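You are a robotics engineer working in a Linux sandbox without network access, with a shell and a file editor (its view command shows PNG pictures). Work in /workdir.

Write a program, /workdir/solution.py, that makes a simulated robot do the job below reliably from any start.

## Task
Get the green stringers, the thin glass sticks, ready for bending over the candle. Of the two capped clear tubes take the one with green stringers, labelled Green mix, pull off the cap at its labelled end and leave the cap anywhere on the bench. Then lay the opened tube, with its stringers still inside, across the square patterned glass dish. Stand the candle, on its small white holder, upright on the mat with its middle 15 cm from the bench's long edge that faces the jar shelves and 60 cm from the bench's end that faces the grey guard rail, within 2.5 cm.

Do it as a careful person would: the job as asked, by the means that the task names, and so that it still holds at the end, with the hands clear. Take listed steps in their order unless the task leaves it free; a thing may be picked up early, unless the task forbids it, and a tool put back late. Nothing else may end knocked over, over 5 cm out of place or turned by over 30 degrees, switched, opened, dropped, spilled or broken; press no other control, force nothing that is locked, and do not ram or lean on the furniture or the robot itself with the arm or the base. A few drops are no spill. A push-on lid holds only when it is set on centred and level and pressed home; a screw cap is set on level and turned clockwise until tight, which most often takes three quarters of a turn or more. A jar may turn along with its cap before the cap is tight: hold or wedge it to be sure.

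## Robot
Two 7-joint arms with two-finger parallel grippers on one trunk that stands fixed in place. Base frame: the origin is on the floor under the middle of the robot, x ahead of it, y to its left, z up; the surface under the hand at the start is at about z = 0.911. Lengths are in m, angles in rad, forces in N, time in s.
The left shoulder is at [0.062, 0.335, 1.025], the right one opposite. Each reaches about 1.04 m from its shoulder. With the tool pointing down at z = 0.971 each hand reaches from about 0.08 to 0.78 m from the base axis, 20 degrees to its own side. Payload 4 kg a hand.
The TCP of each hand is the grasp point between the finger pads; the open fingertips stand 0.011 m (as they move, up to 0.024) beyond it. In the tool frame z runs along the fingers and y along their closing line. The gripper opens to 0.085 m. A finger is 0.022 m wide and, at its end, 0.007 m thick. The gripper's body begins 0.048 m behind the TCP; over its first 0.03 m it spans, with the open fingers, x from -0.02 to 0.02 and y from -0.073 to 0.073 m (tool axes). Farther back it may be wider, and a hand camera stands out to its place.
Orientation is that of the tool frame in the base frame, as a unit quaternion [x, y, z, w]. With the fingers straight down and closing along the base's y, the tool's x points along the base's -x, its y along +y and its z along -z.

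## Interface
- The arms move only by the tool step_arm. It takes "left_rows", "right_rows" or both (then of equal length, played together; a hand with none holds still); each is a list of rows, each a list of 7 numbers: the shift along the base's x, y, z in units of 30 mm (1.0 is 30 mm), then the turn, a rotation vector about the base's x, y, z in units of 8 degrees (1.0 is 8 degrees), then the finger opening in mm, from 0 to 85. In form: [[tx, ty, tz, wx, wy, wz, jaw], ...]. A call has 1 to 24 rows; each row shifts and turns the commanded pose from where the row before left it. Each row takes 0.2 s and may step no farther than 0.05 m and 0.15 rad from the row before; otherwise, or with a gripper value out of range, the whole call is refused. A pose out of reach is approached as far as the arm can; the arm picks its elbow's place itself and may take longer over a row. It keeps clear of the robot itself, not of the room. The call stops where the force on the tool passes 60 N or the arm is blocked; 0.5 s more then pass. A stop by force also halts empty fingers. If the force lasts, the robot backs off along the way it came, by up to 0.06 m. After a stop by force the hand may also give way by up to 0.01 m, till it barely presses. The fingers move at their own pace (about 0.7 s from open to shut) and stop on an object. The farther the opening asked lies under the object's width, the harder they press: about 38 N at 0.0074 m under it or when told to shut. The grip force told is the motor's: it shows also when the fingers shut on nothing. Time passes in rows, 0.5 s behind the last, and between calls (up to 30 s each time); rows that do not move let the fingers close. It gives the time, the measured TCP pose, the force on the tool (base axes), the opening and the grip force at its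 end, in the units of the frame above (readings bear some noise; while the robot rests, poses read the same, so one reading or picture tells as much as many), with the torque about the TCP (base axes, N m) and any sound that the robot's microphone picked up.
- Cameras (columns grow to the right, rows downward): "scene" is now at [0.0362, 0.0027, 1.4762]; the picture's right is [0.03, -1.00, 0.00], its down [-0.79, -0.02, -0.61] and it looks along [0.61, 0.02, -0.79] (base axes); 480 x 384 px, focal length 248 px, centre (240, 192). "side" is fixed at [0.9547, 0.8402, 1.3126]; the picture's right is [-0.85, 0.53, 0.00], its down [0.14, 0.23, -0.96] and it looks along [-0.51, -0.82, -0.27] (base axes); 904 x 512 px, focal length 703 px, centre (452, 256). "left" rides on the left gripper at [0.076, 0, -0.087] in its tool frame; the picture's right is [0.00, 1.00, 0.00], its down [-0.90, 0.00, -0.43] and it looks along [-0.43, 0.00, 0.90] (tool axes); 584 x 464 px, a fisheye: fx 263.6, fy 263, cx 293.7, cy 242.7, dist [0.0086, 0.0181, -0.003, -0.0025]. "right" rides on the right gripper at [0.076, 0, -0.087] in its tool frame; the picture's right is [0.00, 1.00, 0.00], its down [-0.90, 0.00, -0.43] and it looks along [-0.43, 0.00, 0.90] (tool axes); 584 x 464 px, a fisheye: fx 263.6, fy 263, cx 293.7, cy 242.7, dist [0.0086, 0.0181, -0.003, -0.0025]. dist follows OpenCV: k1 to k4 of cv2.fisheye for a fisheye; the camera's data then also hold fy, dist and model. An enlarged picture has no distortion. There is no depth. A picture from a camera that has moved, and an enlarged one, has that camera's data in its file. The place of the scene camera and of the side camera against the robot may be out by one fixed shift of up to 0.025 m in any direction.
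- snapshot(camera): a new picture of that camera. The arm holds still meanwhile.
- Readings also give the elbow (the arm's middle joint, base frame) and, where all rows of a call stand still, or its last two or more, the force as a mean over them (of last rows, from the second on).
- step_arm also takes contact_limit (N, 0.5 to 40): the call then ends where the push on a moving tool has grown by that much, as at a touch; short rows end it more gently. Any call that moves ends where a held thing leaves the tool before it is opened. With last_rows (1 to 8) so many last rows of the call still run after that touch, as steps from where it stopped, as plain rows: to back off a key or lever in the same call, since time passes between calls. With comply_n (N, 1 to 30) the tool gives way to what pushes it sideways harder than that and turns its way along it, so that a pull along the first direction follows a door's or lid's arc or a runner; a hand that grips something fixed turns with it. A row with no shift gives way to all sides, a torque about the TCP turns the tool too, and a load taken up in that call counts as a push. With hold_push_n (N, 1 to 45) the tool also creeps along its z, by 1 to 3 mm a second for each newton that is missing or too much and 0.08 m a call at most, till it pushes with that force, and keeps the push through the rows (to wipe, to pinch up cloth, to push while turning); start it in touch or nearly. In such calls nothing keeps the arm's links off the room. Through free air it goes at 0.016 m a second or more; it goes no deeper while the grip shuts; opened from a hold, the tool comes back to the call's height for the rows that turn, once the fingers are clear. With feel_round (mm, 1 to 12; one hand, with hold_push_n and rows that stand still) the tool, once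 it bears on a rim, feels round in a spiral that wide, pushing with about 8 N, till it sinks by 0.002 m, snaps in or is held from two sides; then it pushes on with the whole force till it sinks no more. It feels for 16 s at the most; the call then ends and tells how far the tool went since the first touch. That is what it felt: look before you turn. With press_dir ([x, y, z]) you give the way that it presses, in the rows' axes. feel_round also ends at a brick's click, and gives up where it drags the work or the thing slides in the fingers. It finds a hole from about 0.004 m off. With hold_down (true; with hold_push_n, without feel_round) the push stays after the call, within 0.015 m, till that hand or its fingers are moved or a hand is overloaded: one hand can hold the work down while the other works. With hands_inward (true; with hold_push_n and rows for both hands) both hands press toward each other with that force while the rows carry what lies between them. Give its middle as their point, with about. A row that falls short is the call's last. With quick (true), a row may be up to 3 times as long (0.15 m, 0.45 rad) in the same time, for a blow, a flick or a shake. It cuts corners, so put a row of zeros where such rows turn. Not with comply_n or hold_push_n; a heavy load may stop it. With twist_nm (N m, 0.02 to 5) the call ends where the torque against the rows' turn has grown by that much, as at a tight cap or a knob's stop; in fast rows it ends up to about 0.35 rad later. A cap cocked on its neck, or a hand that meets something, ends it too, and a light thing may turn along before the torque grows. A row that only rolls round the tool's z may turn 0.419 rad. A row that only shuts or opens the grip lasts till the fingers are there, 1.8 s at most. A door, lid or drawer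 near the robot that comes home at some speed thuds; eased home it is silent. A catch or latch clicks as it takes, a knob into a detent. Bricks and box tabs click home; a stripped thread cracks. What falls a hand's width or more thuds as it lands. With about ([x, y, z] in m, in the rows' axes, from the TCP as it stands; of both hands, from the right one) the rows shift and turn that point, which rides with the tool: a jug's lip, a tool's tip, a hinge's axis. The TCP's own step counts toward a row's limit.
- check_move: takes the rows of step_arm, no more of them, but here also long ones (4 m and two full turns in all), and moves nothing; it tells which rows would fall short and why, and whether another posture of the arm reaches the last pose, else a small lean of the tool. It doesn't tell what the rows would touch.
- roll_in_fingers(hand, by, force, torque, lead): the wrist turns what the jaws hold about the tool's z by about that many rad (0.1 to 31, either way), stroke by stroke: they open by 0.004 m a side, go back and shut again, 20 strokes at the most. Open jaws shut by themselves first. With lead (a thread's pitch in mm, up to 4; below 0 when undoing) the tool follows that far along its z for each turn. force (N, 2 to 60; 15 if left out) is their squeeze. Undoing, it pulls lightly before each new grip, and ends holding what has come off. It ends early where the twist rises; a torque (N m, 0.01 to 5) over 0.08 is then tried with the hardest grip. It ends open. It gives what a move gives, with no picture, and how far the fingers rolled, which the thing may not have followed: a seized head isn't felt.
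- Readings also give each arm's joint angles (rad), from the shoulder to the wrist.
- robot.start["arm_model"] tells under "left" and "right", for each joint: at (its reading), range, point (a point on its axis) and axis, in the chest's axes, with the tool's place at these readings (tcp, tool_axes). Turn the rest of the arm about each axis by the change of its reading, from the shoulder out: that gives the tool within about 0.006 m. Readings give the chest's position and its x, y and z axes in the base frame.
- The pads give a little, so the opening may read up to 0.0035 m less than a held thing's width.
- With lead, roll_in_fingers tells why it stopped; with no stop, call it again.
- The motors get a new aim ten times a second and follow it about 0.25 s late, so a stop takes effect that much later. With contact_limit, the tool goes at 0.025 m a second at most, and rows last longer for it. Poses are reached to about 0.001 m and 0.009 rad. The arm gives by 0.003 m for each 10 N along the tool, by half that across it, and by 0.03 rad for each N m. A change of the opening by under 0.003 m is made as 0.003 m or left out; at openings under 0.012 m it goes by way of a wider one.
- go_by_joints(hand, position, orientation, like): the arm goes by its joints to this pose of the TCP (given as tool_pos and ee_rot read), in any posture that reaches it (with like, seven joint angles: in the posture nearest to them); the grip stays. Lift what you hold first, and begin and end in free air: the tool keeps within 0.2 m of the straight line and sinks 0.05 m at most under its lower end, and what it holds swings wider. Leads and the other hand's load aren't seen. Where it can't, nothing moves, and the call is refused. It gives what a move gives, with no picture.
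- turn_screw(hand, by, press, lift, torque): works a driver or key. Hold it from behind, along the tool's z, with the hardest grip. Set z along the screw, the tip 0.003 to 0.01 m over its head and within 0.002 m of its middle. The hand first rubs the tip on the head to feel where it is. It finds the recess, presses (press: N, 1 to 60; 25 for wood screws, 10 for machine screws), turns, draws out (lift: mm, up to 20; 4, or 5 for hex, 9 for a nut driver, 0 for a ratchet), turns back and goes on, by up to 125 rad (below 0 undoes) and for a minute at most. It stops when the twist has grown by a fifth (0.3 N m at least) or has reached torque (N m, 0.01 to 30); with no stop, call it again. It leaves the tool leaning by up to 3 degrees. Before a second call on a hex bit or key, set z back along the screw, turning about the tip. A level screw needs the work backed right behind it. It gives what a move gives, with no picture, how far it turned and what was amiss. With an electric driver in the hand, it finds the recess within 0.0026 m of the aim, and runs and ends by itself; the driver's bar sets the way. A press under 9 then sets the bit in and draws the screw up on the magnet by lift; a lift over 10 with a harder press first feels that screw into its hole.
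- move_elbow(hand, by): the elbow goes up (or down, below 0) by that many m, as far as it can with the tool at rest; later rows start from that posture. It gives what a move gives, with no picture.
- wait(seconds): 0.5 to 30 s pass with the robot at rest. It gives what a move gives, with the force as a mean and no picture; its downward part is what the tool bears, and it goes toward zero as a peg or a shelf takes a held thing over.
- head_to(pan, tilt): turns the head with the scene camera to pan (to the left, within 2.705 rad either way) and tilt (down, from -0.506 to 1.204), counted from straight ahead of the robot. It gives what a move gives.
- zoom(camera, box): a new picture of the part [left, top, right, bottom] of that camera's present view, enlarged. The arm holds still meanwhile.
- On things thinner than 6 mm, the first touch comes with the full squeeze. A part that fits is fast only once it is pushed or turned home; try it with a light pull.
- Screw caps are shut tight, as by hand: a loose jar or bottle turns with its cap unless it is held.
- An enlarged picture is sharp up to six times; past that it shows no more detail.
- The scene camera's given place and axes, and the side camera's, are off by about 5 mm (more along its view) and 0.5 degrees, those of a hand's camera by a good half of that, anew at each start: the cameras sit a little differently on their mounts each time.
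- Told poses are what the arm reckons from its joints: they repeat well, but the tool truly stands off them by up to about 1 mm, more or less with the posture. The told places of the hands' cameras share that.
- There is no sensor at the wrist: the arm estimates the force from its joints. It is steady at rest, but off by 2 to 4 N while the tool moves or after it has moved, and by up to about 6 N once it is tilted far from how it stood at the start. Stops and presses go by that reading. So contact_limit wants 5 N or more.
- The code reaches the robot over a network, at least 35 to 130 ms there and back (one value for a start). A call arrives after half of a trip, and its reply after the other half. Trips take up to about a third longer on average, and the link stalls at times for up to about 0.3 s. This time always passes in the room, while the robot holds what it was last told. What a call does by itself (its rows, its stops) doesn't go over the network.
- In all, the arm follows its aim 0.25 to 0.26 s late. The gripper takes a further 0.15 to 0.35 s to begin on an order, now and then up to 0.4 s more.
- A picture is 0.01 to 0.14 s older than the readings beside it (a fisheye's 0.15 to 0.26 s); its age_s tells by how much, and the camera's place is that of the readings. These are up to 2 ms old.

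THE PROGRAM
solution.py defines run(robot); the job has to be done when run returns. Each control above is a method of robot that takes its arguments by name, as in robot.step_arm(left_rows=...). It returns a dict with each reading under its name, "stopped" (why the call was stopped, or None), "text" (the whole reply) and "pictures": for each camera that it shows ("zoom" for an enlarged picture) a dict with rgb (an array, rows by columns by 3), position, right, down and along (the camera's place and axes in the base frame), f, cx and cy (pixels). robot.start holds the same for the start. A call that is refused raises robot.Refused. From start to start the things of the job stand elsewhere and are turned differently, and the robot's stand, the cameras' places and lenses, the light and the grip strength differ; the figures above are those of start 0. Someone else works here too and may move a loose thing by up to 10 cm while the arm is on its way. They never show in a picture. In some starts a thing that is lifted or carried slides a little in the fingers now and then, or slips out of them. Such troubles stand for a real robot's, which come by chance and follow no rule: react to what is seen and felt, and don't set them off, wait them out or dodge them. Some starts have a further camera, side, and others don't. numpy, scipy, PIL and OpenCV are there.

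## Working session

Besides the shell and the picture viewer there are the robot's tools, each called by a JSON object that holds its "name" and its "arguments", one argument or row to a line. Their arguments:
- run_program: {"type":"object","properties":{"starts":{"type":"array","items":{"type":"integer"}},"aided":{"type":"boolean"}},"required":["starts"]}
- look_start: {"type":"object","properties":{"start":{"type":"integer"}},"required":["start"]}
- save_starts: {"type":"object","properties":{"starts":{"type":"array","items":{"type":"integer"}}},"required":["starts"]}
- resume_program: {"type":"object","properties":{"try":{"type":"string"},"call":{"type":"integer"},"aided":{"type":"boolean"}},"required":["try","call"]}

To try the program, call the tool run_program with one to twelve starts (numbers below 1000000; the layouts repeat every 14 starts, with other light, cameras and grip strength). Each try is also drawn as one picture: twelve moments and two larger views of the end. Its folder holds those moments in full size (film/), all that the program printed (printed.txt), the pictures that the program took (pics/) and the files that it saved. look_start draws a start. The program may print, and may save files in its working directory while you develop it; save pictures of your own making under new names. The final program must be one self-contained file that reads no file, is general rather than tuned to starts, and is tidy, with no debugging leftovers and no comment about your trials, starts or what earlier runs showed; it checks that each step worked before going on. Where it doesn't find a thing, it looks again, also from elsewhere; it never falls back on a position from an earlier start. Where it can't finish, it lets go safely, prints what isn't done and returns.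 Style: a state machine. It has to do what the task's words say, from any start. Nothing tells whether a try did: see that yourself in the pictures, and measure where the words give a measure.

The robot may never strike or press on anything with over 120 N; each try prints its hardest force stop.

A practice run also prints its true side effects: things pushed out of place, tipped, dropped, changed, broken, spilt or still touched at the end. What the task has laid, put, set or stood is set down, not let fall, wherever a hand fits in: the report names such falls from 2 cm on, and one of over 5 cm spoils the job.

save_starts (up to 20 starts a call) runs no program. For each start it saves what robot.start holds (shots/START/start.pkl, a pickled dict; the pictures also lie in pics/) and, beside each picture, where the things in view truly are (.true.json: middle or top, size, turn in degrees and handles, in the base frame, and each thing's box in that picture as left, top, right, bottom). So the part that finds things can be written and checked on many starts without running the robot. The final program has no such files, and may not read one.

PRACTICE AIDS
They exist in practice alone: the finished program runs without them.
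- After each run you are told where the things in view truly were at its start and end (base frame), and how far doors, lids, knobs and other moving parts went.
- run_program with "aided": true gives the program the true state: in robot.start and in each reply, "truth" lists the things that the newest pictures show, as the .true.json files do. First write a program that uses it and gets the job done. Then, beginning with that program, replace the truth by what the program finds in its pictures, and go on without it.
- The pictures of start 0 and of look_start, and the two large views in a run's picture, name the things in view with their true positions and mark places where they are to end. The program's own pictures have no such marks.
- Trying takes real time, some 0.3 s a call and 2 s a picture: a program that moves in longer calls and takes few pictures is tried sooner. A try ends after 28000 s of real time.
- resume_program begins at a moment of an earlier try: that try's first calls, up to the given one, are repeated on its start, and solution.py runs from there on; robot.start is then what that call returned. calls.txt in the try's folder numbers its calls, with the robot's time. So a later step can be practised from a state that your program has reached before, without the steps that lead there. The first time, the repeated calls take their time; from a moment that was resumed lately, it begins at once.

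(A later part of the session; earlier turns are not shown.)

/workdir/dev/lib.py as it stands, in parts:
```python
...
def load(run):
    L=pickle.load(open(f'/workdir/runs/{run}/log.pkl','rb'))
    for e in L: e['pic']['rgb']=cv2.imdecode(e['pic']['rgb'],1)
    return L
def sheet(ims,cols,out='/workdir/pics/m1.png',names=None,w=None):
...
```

View /workdir/pics/m1.png

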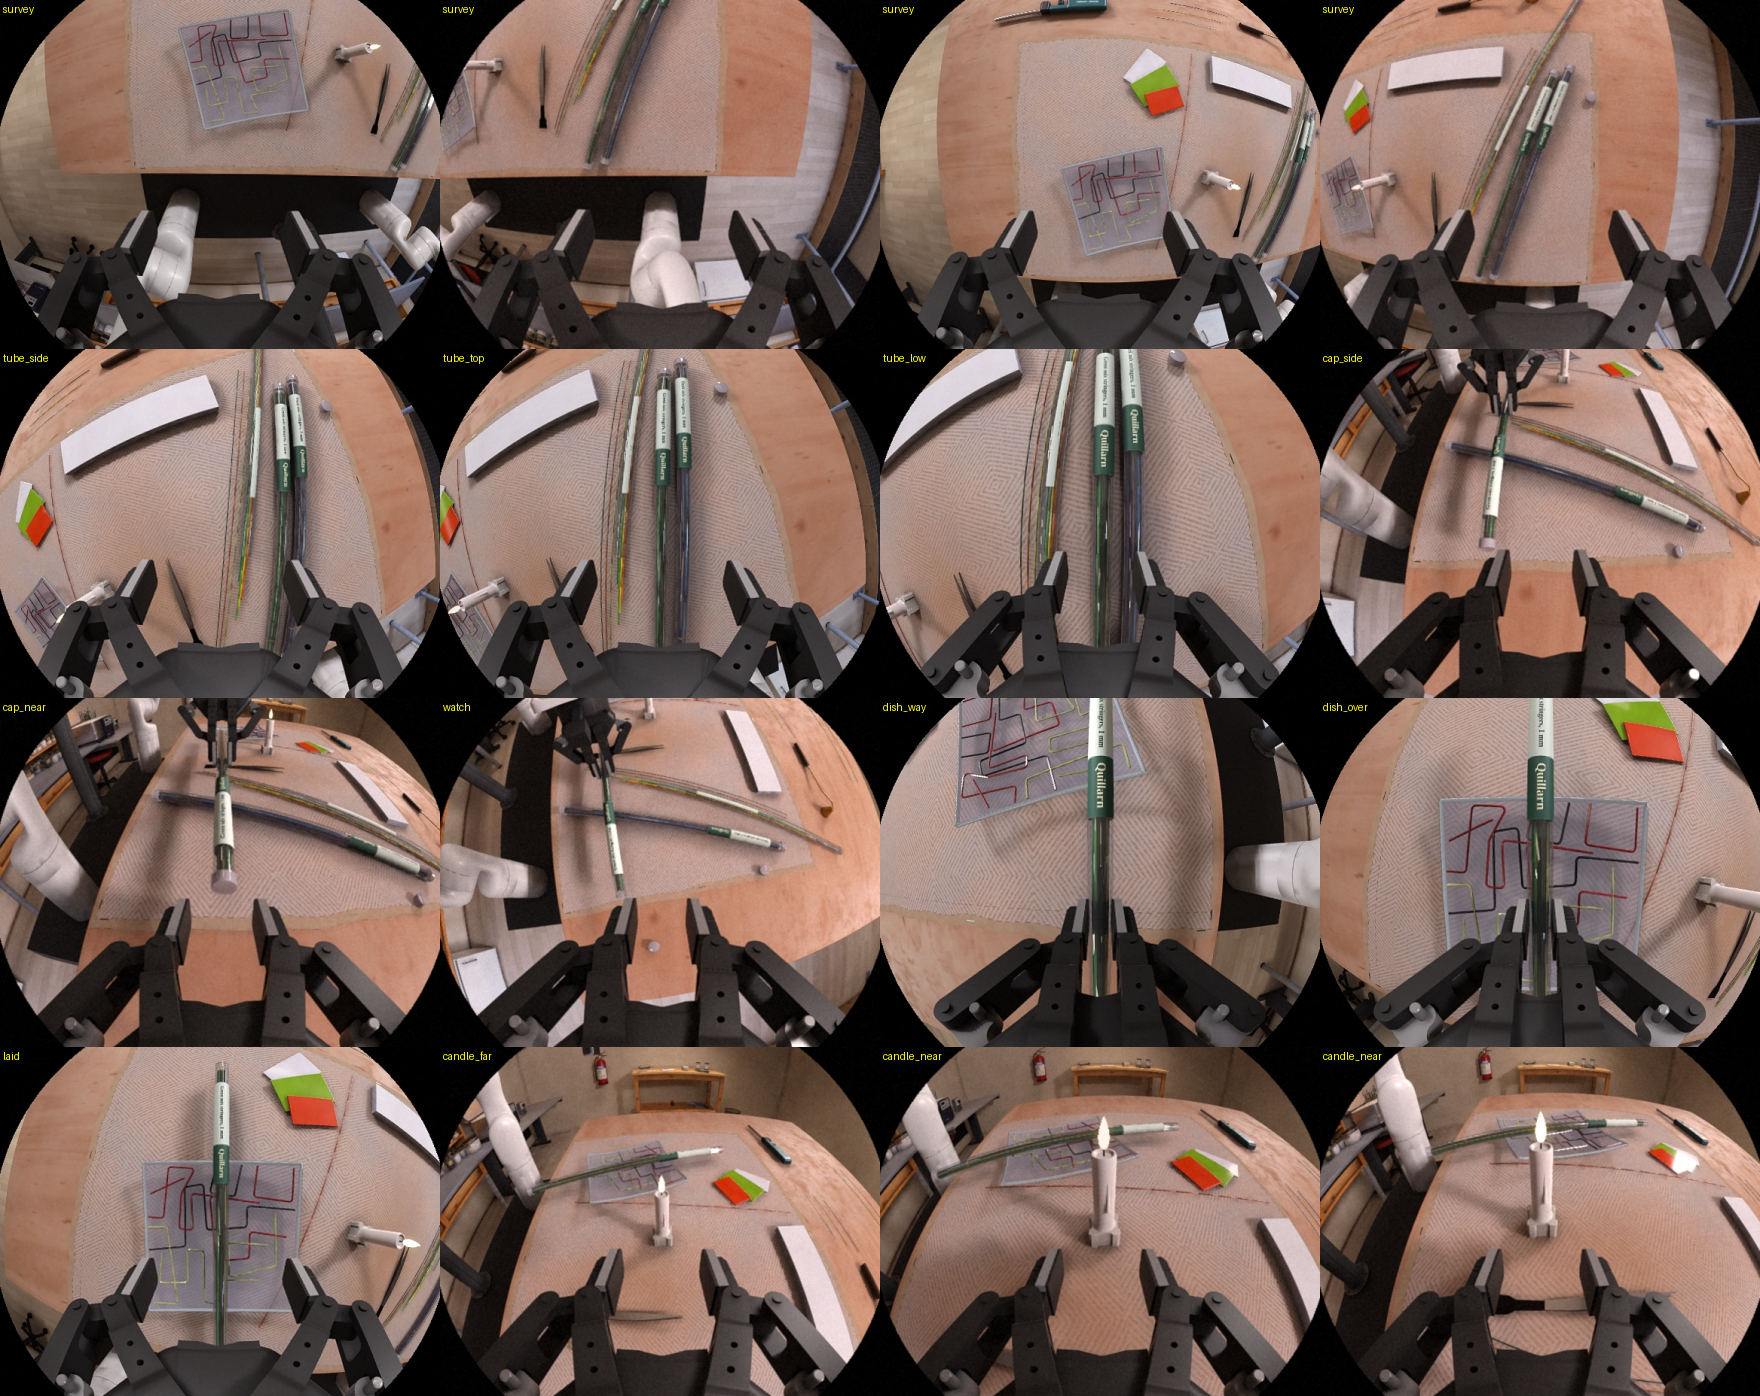

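```bash
cd /workdir && ls -la . src dev runs && cat src/30_motion.py && cat dev/lib.py
```

```text
.:
total 44
drwxr-xr-x  8 agent agent  4096 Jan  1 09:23 .
drwxr-xr-x 22 root  root   4096 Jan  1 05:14 ..
drwxr-xr-x  2 agent agent  4096 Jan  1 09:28 dev
drwxr-xr-x  2 agent agent  4096 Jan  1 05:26 pics
drwxr-xr-x 11 agent agent  4096 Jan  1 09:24 runs
drwxr-xr-x 16 agent agent  4096 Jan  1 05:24 shots
-rw-r--r--  1 agent agent 11904 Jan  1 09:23 solution.py
drwxr-xr-x  2 agent agent  4096 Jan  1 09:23 src
drwxr-xr-x  3 agent agent  4096 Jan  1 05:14 start0

dev:
total 36
drwxr-xr-x 2 agent agent 4096 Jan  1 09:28 .
drwxr-xr-x 8 agent agent 4096 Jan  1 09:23 ..
-rw-r--r-- 1 agent agent 2417 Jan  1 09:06 base.py
-rw-r--r-- 1 agent agent 1214 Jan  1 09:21 chk1.py
-rw-r--r-- 1 agent agent  376 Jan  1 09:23 collect.py
-rw-r--r-- 1 agent agent 6126 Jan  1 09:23 collect2.py
-rw-r--r-- 1 agent agent  754 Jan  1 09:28 lib.py
-rw-r--r-- 1 agent agent  627 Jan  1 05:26 mont.py

runs:
total 44
drwxr-xr-x 11 agent agent 4096 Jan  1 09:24 .
drwxr-xr-x  8 agent agent 4096 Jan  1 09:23 ..
drwxr-xr-x  4 agent agent 4096 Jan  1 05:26 002_start0
drwxr-xr-x  4 agent agent 4096 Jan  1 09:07 003_start0
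drwxr-xr-x  4 agent agent 4096 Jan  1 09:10 004_start0
drwxr-xr-x  4 agent agent 4096 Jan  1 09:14 005_start0
drwxr-xr-x  3 agent agent 4096 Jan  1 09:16 006_start0
drwxr-xr-x  3 agent agent 4096 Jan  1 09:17 007_start0
drwxr-xr-x  4 agent agent 4096 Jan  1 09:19 008_start0
drwxr-xr-x  4 agent agent 4096 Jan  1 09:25 009_start1
drwxr-xr-x  4 agent agent 4096 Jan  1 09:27 009_start2

src:
total 16
drwxr-xr-x 2 agent agent 4096 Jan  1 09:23 .
drwxr-xr-x 8 agent agent 4096 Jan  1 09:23 ..
-rw-r--r-- 1 agent agent 5402 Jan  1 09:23 30_motion.py


# ---------------------------------------------------------------- motion

class Setback(Exception):
    """A step did not work; the job lets go, looks at the bench and goes on from what it sees."""


def rotation(pose):
    """A pose is (x, y, z, heading, lean): the camera's side faces the heading, the fingers lean toward it."""
    return Rotation.from_euler("ZYX", [pose[3], -pose[4], np.pi])


def pose_at(point, in_tool, heading, lean):
    """The pose that brings a point of the tool frame to a point of the base frame."""
    pose = np.array([0.0, 0.0, 0.0, heading, lean])
    pose[:3] = point - rotation(pose).apply(in_tool)
    return pose


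def shifted(pose, shift):
    return np.concatenate([pose[:3] + shift, pose[3:]])


def rows_between(poses, turns, jaw):
    return [[*((b[:3] - a[:3]) / 0.03), *((v * u.inv()).as_rotvec(degrees=True) / 8), jaw]
            for a, b, u, v in zip(poses, poses[1:], turns, turns[1:])]


class Hand:
    """One arm with its gripper; it keeps track of the commanded pose."""

    def __init__(self, robot, side):
        self.robot, self.side, self.jaw = robot, side, 85.0
        self.sign = 1 if side == "left" else -1
        self.shoulder = SHOULDER * [1, self.sign, 1]
        self.correction = (Rotation.identity(), np.zeros(3))
        self.read(robot.start)
        roll = robot.start[side + "_joint angles"][6]
        self.aim = np.array([0, 0, 0, self.azimuth(self.position) - self.sign * roll, 0])
        self.aim_at_tool()

    def read(self, reply):
        self.position = np.array(reply[self.side + "_tool_pos"])
        self.turn = Rotation.from_quat(reply[self.side + "_ee_rot"])
        self.width = reply[self.side + "_grip_width"]
        self.force = np.array(reply[self.side + "_wrist_force"])

    def aim_at_tool(self):
        x, y, z = self.turn.as_matrix().T
        heading = self.aim[3] + wrap(np.arctan2(y[0], -y[1]) - self.aim[3])
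        self.aim = np.array([*self.position, heading, np.arctan2(x[2], -z[2])])
        self.aim_turn = self.turn

    def azimuth(self, point):
        return np.arctan2(point[..., 1] - self.shoulder[1], point[..., 0] - self.shoulder[0])

    def unwound(self, heading, point):
        """The same heading, counted so that it lies within the wrist's range of roll at that point."""
        return self.azimuth(point) + wrap(heading - self.azimuth(point))

    def stretch(self, point, heading, lean):
        """Distance from the shoulder to the wrist with the tool at that point."""
        wrist = point - WRIST * (np.sin(lean) * flat(heading) - np.cos(lean) * UP)
        return np.linalg.norm(wrist - self.shoulder, axis=-1)

    def to_tool(self, point):
        return self.turn.inv().apply(point - self.position)

    def to_base(self, point):
        return self.position + self.turn.apply(point)

    def steps(self, waypoints, pace):
        """Poses one row apart, from the commanded pose through the waypoints."""
        corners = np.array([self.aim, *waypoints])
        legs = np.diff(corners, axis=0)
        length = np.maximum(np.linalg.norm(legs[:, :3], axis=1), np.linalg.norm(legs[:, 3:], axis=1) * 0.3)
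        along = np.concatenate([[0], np.cumsum(length + 1e-9)])
        marks = np.linspace(0, along[-1], int(along[-1] / pace) + 2)
        poses = np.column_stack([np.interp(marks, along, column) for column in corners.T])
        return poses, [self.aim_turn] + [rotation(pose) for pose in poses[1:]]

    def play(self, waypoints, pace, **options):
        """Sends the rows; returns why they were stopped, or None."""
        poses, turns = self.steps(waypoints, pace)
        rows = np.array(rows_between(poses, turns, self.jaw)).tolist()
        for first in range(0, len(rows), 24):
            reply = self.robot.step_arm(**{self.side + "_rows": rows[first:first + 24]}, **options)
            self.read(reply)
            last = min(first + 24, len(rows))
            self.aim, self.aim_turn = poses[last], turns[last]
            if reply["stopped"]:
                self.aim_at_tool()
                return reply["stopped"]
        return None

    def move(self, *waypoints, pace=FAST):
        """Goes through free air and makes sure that the last pose is reached."""
        for route in (waypoints, waypoints[-1:]):
            stopped = self.play(route, pace)
            if stopped:
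                raise Setback(f"the {self.side} arm was stopped: {stopped}")
            if (np.linalg.norm(self.position - self.aim[:3]) < 0.004
                    and (self.turn * self.aim_turn.inv()).magnitude() < 0.04):
                return
            self.aim_at_tool()
        raise Setback(f"the {self.side} arm fell short of its pose")

    def feel(self, pose):
        """Creeps toward a pose and tells whether something was touched on the way."""
        return self.play([pose], CREEP, contact_limit=TOUCH) is not None

    def grip(self, jaw):
        self.jaw = float(jaw)
        self.read(self.robot.step_arm(**{self.side + "_rows": [[0, 0, 0, 0, 0, 0, self.jaw]]}))
        return self.width

    def look(self, box=None):
        """A picture of the hand's camera, enlarged if a box is given."""
        if box is None:
            picture = self.robot.snapshot(camera=self.side)["pictures"][self.side]
        else:
            picture = self.robot.zoom(camera=self.side, box=box)["pictures"]["zoom"]
        return View(picture, self)
import pickle, numpy as np, cv2
from PIL import Image, ImageDraw
def load(run):
    L=pickle.load(open(f'/workdir/runs/{run}/log.pkl','rb'))
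    for e in L: e['pic']['rgb']=cv2.imdecode(e['pic']['rgb'],1)
    return L
def sheet(ims,cols,out='/workdir/pics/m1.png',names=None,w=None):
    if w: ims=[cv2.resize(i,(w,int(i.shape[0]*w/i.shape[1])),interpolation=cv2.INTER_AREA) for i in ims]
    W=max(i.shape[1] for i in ims);H=max(i.shape[0] for i in ims)
    M=Image.new('RGB',(W*cols,H*((len(ims)+cols-1)//cols))); d=ImageDraw.Draw(M)
    for k,i in enumerate(ims):
        M.paste(Image.fromarray(np.clip(i,0,255).astype(np.uint8)),(k%cols*W,k//cols*H))
        if names: d.text((k%cols*W+3,k//cols*H+3),str(names[k]),fill=(255,255,0))
    M.save(out)
```

```bash
cd /workdir && cat dev/collect.py && cat dev/collect2.py
```

```text
import numpy as np, cv2, pickle
from scipy.spatial.transform import Rotation
rad=np.radians
UP=np.array([0,0,1.]); SHOULDER=np.array([0.062,0.335,1.025]); WRIST=0.31; FAST=0.038; SLOW=0.018; CREEP=0.004; TOUCH=6
def wrap(a): return (a+np.pi)%(2*np.pi)-np.pi
def flat(a): return np.stack([np.cos(a),np.sin(a),np.zeros_like(a)],-1)
LOG=[]
def View(picture,hand): return picture
def run(robot):
    L,R=Hand(robot,'left'),Hand(robot,'right')
    known={}
    def shot(tag,h,box=None):
        x=robot.snapshot(camera=h.side) if box is None else robot.zoom(camera=h.side,box=box)
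        p=dict(x['pictures'][h.side if box is None else 'zoom']); p['rgb']=cv2.imencode('.png',p['rgb'])[1]
        T=[t for t in x.get('truth') or [] if 'section' not in t['name']]
        LOG.append(dict(tag=tag,side=h.side,pic=p,pos=h.position,quat=h.turn.as_quat(),width=h.width,truth=T,keys=list(x)))
        return note(T)
    def note(T):
        tubes=[t for t in T if t['name']=='stringer tube' and t['centre'][0]<0.64]
        for t in T:
            if t['name'] in('kiln post','fused glass dish'):
                if t['name'] in known and np.linalg.norm(np.subtract(known[t['name']]['centre'],t['centre']))>0.003: print('MOVED',t['name'],known[t['name']]['centre'],known[t['name']]['yaw'],t['centre'],t['yaw'],t['tilt'])
                known[t['name']]=t
        print('  tubes',[(t['centre'],t['yaw'],t['tilt']) for t in tubes], [t['centre'] for t in T if t['name']=='tube cap'])
        if tubes:
            t=max(tubes,key=lambda t:t['centre'][1])
            if 'tube' not in known or len(tubes)>1 or t['centre'][1]>known['tube']['centre'][1]-0.02: known['tube']=t
    def tube(near):
        t=known['tube']; a=rad(t['yaw']-90); a=near+wrap(2*(a-near))/2
        return np.array(t['centre']),a
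    def st(h,tag): print(tag,h.side,h.position,'w',h.width,'F',h.force)
    note(robot.start['truth'])
    try:
        for k,(x,l) in enumerate([(0.30,0),(0.48,15)]):
            L.move([x,0.22,1.17,0,rad(l)]); R.move([x,-0.33,1.17,0,rad(l)])
            shot('survey',L); shot('survey',R)
            if k==0: shot('fingers',L,[170,250,420,350]); shot('fingers',R,[170,250,420,350])
        R.move([0.42,-0.55,1.15,rad(80),rad(20)])
        c,a=tube(0); ln=rad(20); n=flat(a+np.pi/2); G=np.array([0,0,0.018])
        L.move(pose_at(c+n*0.08+[0,0,0.2],G,a,ln),pose_at(c+n*0.08+[0,0,0.12],G,a,ln)); shot('tube_side',L)
        c,a=tube(0); n=flat(a+np.pi/2)
        L.move(pose_at(c+[0,0,0.10],G,a,ln)); shot('tube_top',L)
        c,a=tube(0); n=flat(a+np.pi/2); L.jaw=23
        L.move(pose_at(c+[0,0,0.03],G,a,ln)); shot('tube_low',L)
        c2,a=tube(0)
        if np.linalg.norm(c2-c)>0.003: print('late move'); c=c2; n=flat(a+np.pi/2); L.move(pose_at(c+[0,0,0.03],G,a,ln))
        print('touch',L.feel(pose_at(c+[0,0,0.010],G,a,ln))); st(L,'shallow')
        a-=rad(2); c=c+n*0.009
        print(L.play([pose_at(c+[0,0,0.010],G,a,ln)],0.003)); st(L,'nudged')
        print('touch',L.feel(pose_at(c+[0,0,0.0005],G,a,ln))); L.grip(0); st(L,'gripped'); shot('tube_held',L)
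        L.move(pose_at(c+[0,0,0.035],G,a,ln),pace=0.01); shot('tube_held',L)
        L.move(pose_at(np.array([known['kiln post']['centre'][0]-0.11,-0.2,0.956]),G,rad(-90),ln),pace=SLOW); shot('tube_held',L); st(L,'presented')
        c,a=tube(rad(-90)); d=flat(a); end=c+d*0.2235; h=a+np.pi; ln2=rad(60); C=np.array([0.0034,0,0.0225]); cap=end-d*0.005
        R.jaw=40; n=flat(a+np.pi/2)
        R.move(pose_at(cap+d*0.03+n*0.06+[0,0,0.08],C,h,rad(45))); shot('cap_side',R)
        R.move(pose_at(cap+d*0.025+[0,0,0.01],C,h,ln2)); shot('cap_near',R); shot('tube_held',L)
        c,a=tube(rad(-90)); cap=c+d*0.2185
        R.move(pose_at(cap,C,h,ln2),pace=0.008); shot('cap_at',R); R.grip(0); st(R,'cap')
        for i in range(8):
            s=R.play([shifted(R.aim,d*0.005)],0.0026); print('pull',s,R.force,R.width)
        shot('cap_off',R); shot('tube_held',L)
        R.move(shifted(R.aim,d*0.03),pace=SLOW)
        spot=np.array([cap[0]+0.03,cap[1]-0.1,0.916])
        R.move(pose_at(spot+[0,0,0.04],C,rad(10),rad(-30)),pace=SLOW); print('touch',R.feel(pose_at(spot-[0,0,0.004],C,rad(10),rad(-30)))); st(R,'cap down'); R.grip(32)
        R.move(shifted(R.aim,[0,0,0.1]),[0.42,-0.45,1.15,rad(80),rad(30)]); shot('watch',R)
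        D=known['fused glass dish']; dc=np.array(D['centre']); dc[2]=0.96; x=L.aim[0]
        a=wrap(4*rad(D['yaw']))/4
        L.move(pose_at(np.array([x-0.01,0.36,0.96]),G,rad(-90),ln),pace=SLOW); shot('dish_way',L)
        L.move(pose_at(np.array([x+0.03,0.42,0.96]),G,a,ln),pose_at(dc,G,a,ln),pace=SLOW); shot('dish_over',L)
        D=known['fused glass dish']; dc=np.array(D['centre']); dc[2]=0.96; a=a+wrap(4*(rad(D['yaw'])-a))/4
        L.move(pose_at(dc,G,a,ln),pace=SLOW); dc[2]=0.928
        print('touch',L.feel(pose_at(dc,G,a,ln))); st(L,'laid'); L.grip(28); L.move(shifted(L.aim,[0,0,0.08])); L.grip(85); shot('laid',L)
        L.move([0.35,0.35,1.17,0,0])
        K=np.array([0,0,0.012]); h=rad(85); d=flat(h); ln=rad(65); R.jaw=50
        def cd(): return np.array([*known['kiln post']['centre'][:2],0.950])
        R.move(pose_at(cd()-d*0.12+[0,0,0.1],K,h,ln)); shot('candle_far',R)
        R.move(pose_at(cd()-d*0.06+[0,0,0.01],K,h,ln)); shot('candle_near',R)
        R.move(pose_at(cd(),K,h,ln),pace=0.01); R.grip(0); st(R,'candle'); shot('candle_held',R)
        R.move(shifted(R.aim,[0,0,0.015]),pace=0.005); R.move(shifted(R.aim,[-0.094,-0.03,0]),pace=0.01); shot('candle_held',R)
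        print('touch',R.feel(shifted(R.aim,[0,0,-0.022]))); R.grip(50); R.move(shifted(R.aim,-d*0.07+[0,0,0.01]),pace=SLOW); shot('candle_near',R)
        R.move(shifted(R.aim,-d*0.1+[0,0,0.15]))
    except Setback as e:
        print('SETBACK',e); st(L,''); st(R,''); shot('lost',L); shot('lost',R); print(robot.wait(seconds=1)['text'][:200])
        for h in (L,R): h.play([shifted(h.aim,[0,0,0.12])],FAST); shot('lost',h)
    finally:
        L.jaw=R.jaw=85
        try:
            for k,(x,l) in enumerate([(0.30,0),(0.48,15)]):
                L.move([x,0.22,1.17,0,rad(l)]); R.move([x,-0.33,1.17,0,rad(l)])
                shot('survey_end',L); shot('survey_end',R)
        except Setback as e: print(e)
        x=robot.check_move(right_rows=[[0,0,0,0,0,0,85],[10,0,0,0,0,0,85]]); print({k:v for k,v in x.items() if k not in('truth',)})
        x=robot.check_move(right_rows=[[-1,0,0,0,0,0,85]]); print({k:v for k,v in x.items() if k not in('truth',)})
        pickle.dump(LOG,open('log.pkl','wb'))
```

View /workdir/start0/pics/000_scene.png

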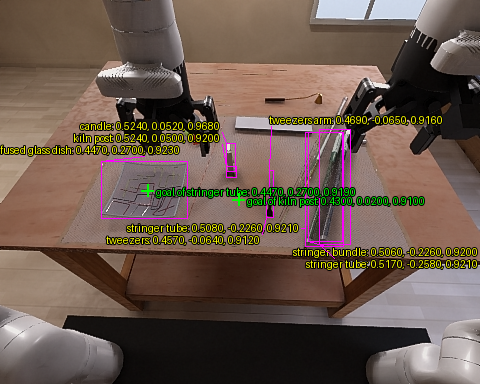

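```bash
cd /workdir && python3 - <<'E'
import sys; sys.path.insert(0,'dev')
from lib import *
L=load('009_start2')
for i,e in enumerate(L): print(i,e['tag'],e['side'],np.round(e['pos'],3),e['width'],e['pic']['rgb'].shape)
print(L[0]['pic'].keys())
print({k:v for k,v in L[0]['pic'].items() if k!='rgb'})
for t in L[0]['truth']: print(t)
S=[e for e in L if e['tag']=='survey']
sheet([e['pic']['rgb'] for e in S],2,names=[e['side'] for e in S])
E
```

```text
0 survey left [0.298 0.221 1.172] 0.0853 (464, 584, 3)
1 survey right [ 0.3   -0.33   1.169] 0.0853 (464, 584, 3)
2 fingers left [0.298 0.221 1.172] 0.0853 (584, 584, 3)
3 fingers right [ 0.3   -0.33   1.169] 0.0853 (584, 584, 3)
4 survey left [0.48  0.222 1.171] 0.0853 (464, 584, 3)
5 survey right [ 0.48  -0.331  1.168] 0.0853 (464, 584, 3)
6 tube_side left [ 0.48  -0.198  1.06 ] 0.0853 (464, 584, 3)
7 tube_top left [ 0.452 -0.272  1.04 ] 0.0853 (464, 584, 3)
8 tube_low left [ 0.451 -0.272  0.97 ] 0.0255 (464, 584, 3)
9 tube_held left [ 0.455 -0.264  0.94 ] 0.016 (464, 584, 3)
10 tube_held left [ 0.454 -0.263  0.975] 0.016 (464, 584, 3)
11 tube_held left [ 0.362 -0.192  0.974] 0.016 (464, 584, 3)
12 cap_side right [ 0.422 -0.467  1.046] 0.0405 (464, 584, 3)
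13 cap_near right [ 0.361 -0.465  0.971] 0.0405 (464, 584, 3)
14 tube_held left [ 0.362 -0.192  0.974] 0.016 (464, 584, 3)
15 cap_at right [ 0.362 -0.439  0.962] 0.0405 (464, 584, 3)
16 cap_off right [ 0.361 -0.48   0.962] 0.0197 (464, 584, 3)
17 tube_held left [ 0.362 -0.192  0.974] 0.016 (464, 584, 3)
18 watch right [ 0.42  -0.451  1.151] 0.0316 (464, 584, 3)
19 dish_way left [0.353 0.369 0.977] 0.016 (464, 584, 3)
20 dish_over left [0.417 0.18  0.977] 0.016 (464, 584, 3)
21 laid left [0.416 0.181 1.035] 0.0847 (464, 584, 3)
22 candle_far right [ 0.462 -0.132  1.056] 0.0496 (464, 584, 3)
23 candle_near right [ 0.466 -0.072  0.966] 0.0496 (464, 584, 3)
24 candle_held right [ 0.472 -0.013  0.956] 0.0173 (464, 584, 3)
25 candle_held right [ 0.378 -0.042  0.972] 0.0173 (464, 584, 3)
26 candle_near right [ 0.372 -0.112  0.966] 0.05 (464, 584, 3)
27 survey_end left [0.3  0.22 1.17] 0.0847 (464, 584, 3)
28 survey_end right [ 0.3   -0.329  1.17 ] 0.0853 (464, 584, 3)
29 survey_end left [0.481 0.22  1.17 ] 0.0847 (464, 584, 3)
30 survey_end right [ 0.481 -0.328  1.169] 0.0853 (464, 584, 3)
dict_keys(['position', 'right', 'down', 'along', 'f', 'cx', 'cy', 'fy', 'dist', 'model', 'age_s', 'rgb'])
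{'position': array([0.3748, 0.2219, 1.259 ]), 'right': array([ 3.3e-03, -1.0e+00,  8.0e-04]), 'down': array([-0.9006, -0.0027,  0.4347]), 'along': array([-0.4347, -0.0021, -0.9006]), 'f': 263.6, 'cx': 293.7, 'cy': 242.7, 'fy': 263.0, 'dist': array([ 0.0086,  0.0181, -0.003 , -0.0025]), 'model': 'fisheye', 'age_s': 0.226}
{'name': 'stringer tube', 'centre': [0.458, -0.276, 0.921], 'size': [0.02, 0.02, 0.447], 'yaw': 69.0, 'tilt': 90, 'foot_top_z': [0.911, 0.93]}
{'name': 'fused glass dish', 'centre': [0.424, 0.181, 0.923], 'size': [0.179, 0.181, 0.025], 'yaw': -167.0, 'tilt': 0, 'foot_top_z': [0.911, 0.936]}
{'name': 'kiln post', 'centre': [0.474, 0.0, 0.92], 'size': [0.028, 0.028, 0.019], 'yaw': 87.0, 'tilt': 0, 'foot_top_z': [0.911, 0.93]}
{'name': 'mesh mat', 'top': [0.5, -0.04, 0.911], 'size': [0.84, 0.48], 'yaw': 90.0}
{'name': 'stringer tube', 'centre': [0.468, -0.308, 0.921], 'size': [0.02, 0.02, 0.447], 'yaw': 70.0, 'tilt': 90, 'foot_top_z': [0.911, 0.93]}
{'name': 'stringer bundle', 'centre': [0.456, -0.275, 0.92], 'size': [0.012, 0.012, 0.43], 'yaw': 69.0, 'tilt': 90, 'foot_top_z': [0.914, 0.926]}
{'name': 'stringer bundle', 'centre': [0.466, -0.308, 0.92], 'size': [0.012, 0.012, 0.43], 'yaw': 70.0, 'tilt': 90, 'foot_top_z': [0.914, 0.926]}
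```

View /workdir/pics/m1.png

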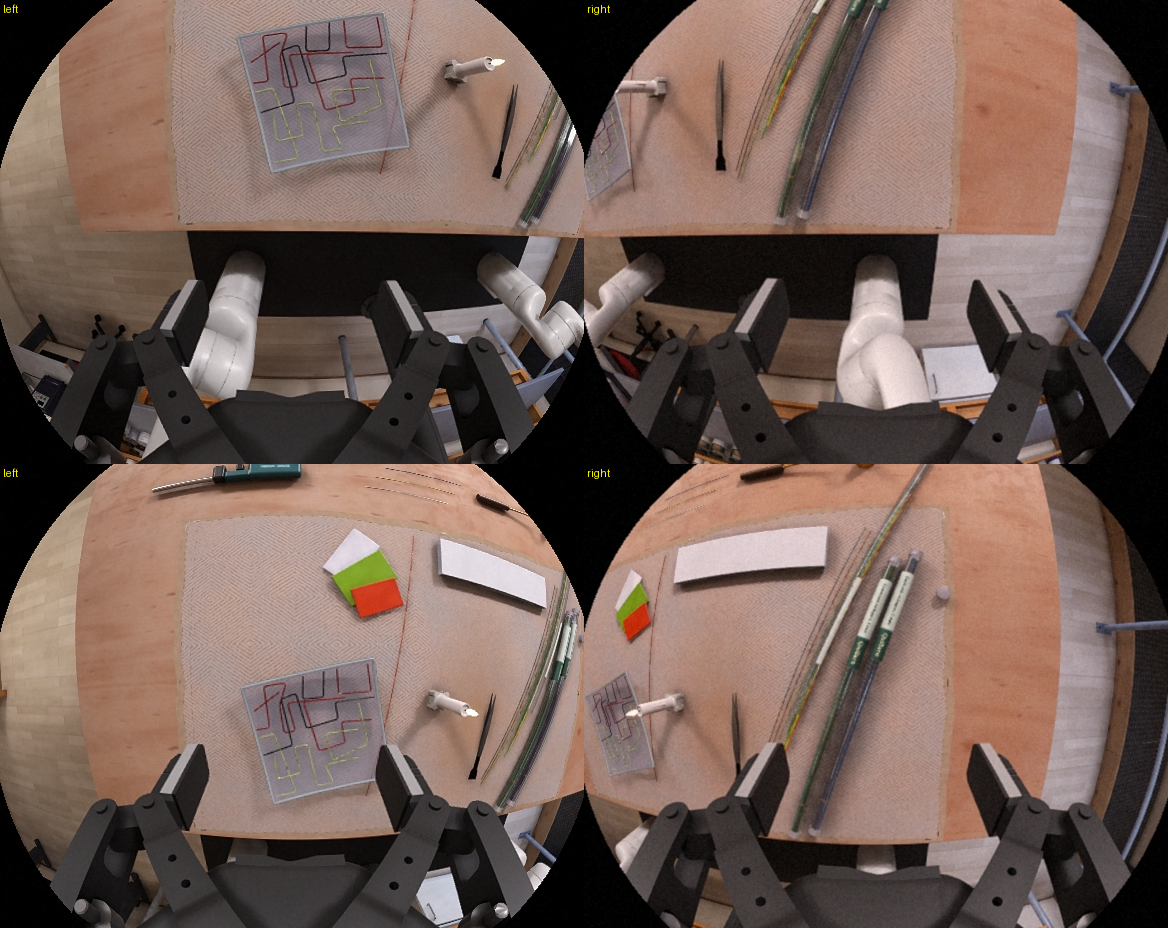

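```bash
cd /workdir && python3 - <<'E'
import sys; sys.path.insert(0,'dev')
from lib import *
L=load('009_start2')
S=[L[i] for i in (6,7,8,9,11,12,13,15,16)]
sheet([e['pic']['rgb'] for e in S],3,names=[e['tag'] for e in S])
S=[L[i] for i in (17,19,20,21,22,23,24,2,3)]
sheet([e['pic']['rgb'] for e in S],3,names=[e['tag'] for e in S],out='pics/m2.png')
E
```

```text
(no output)
```

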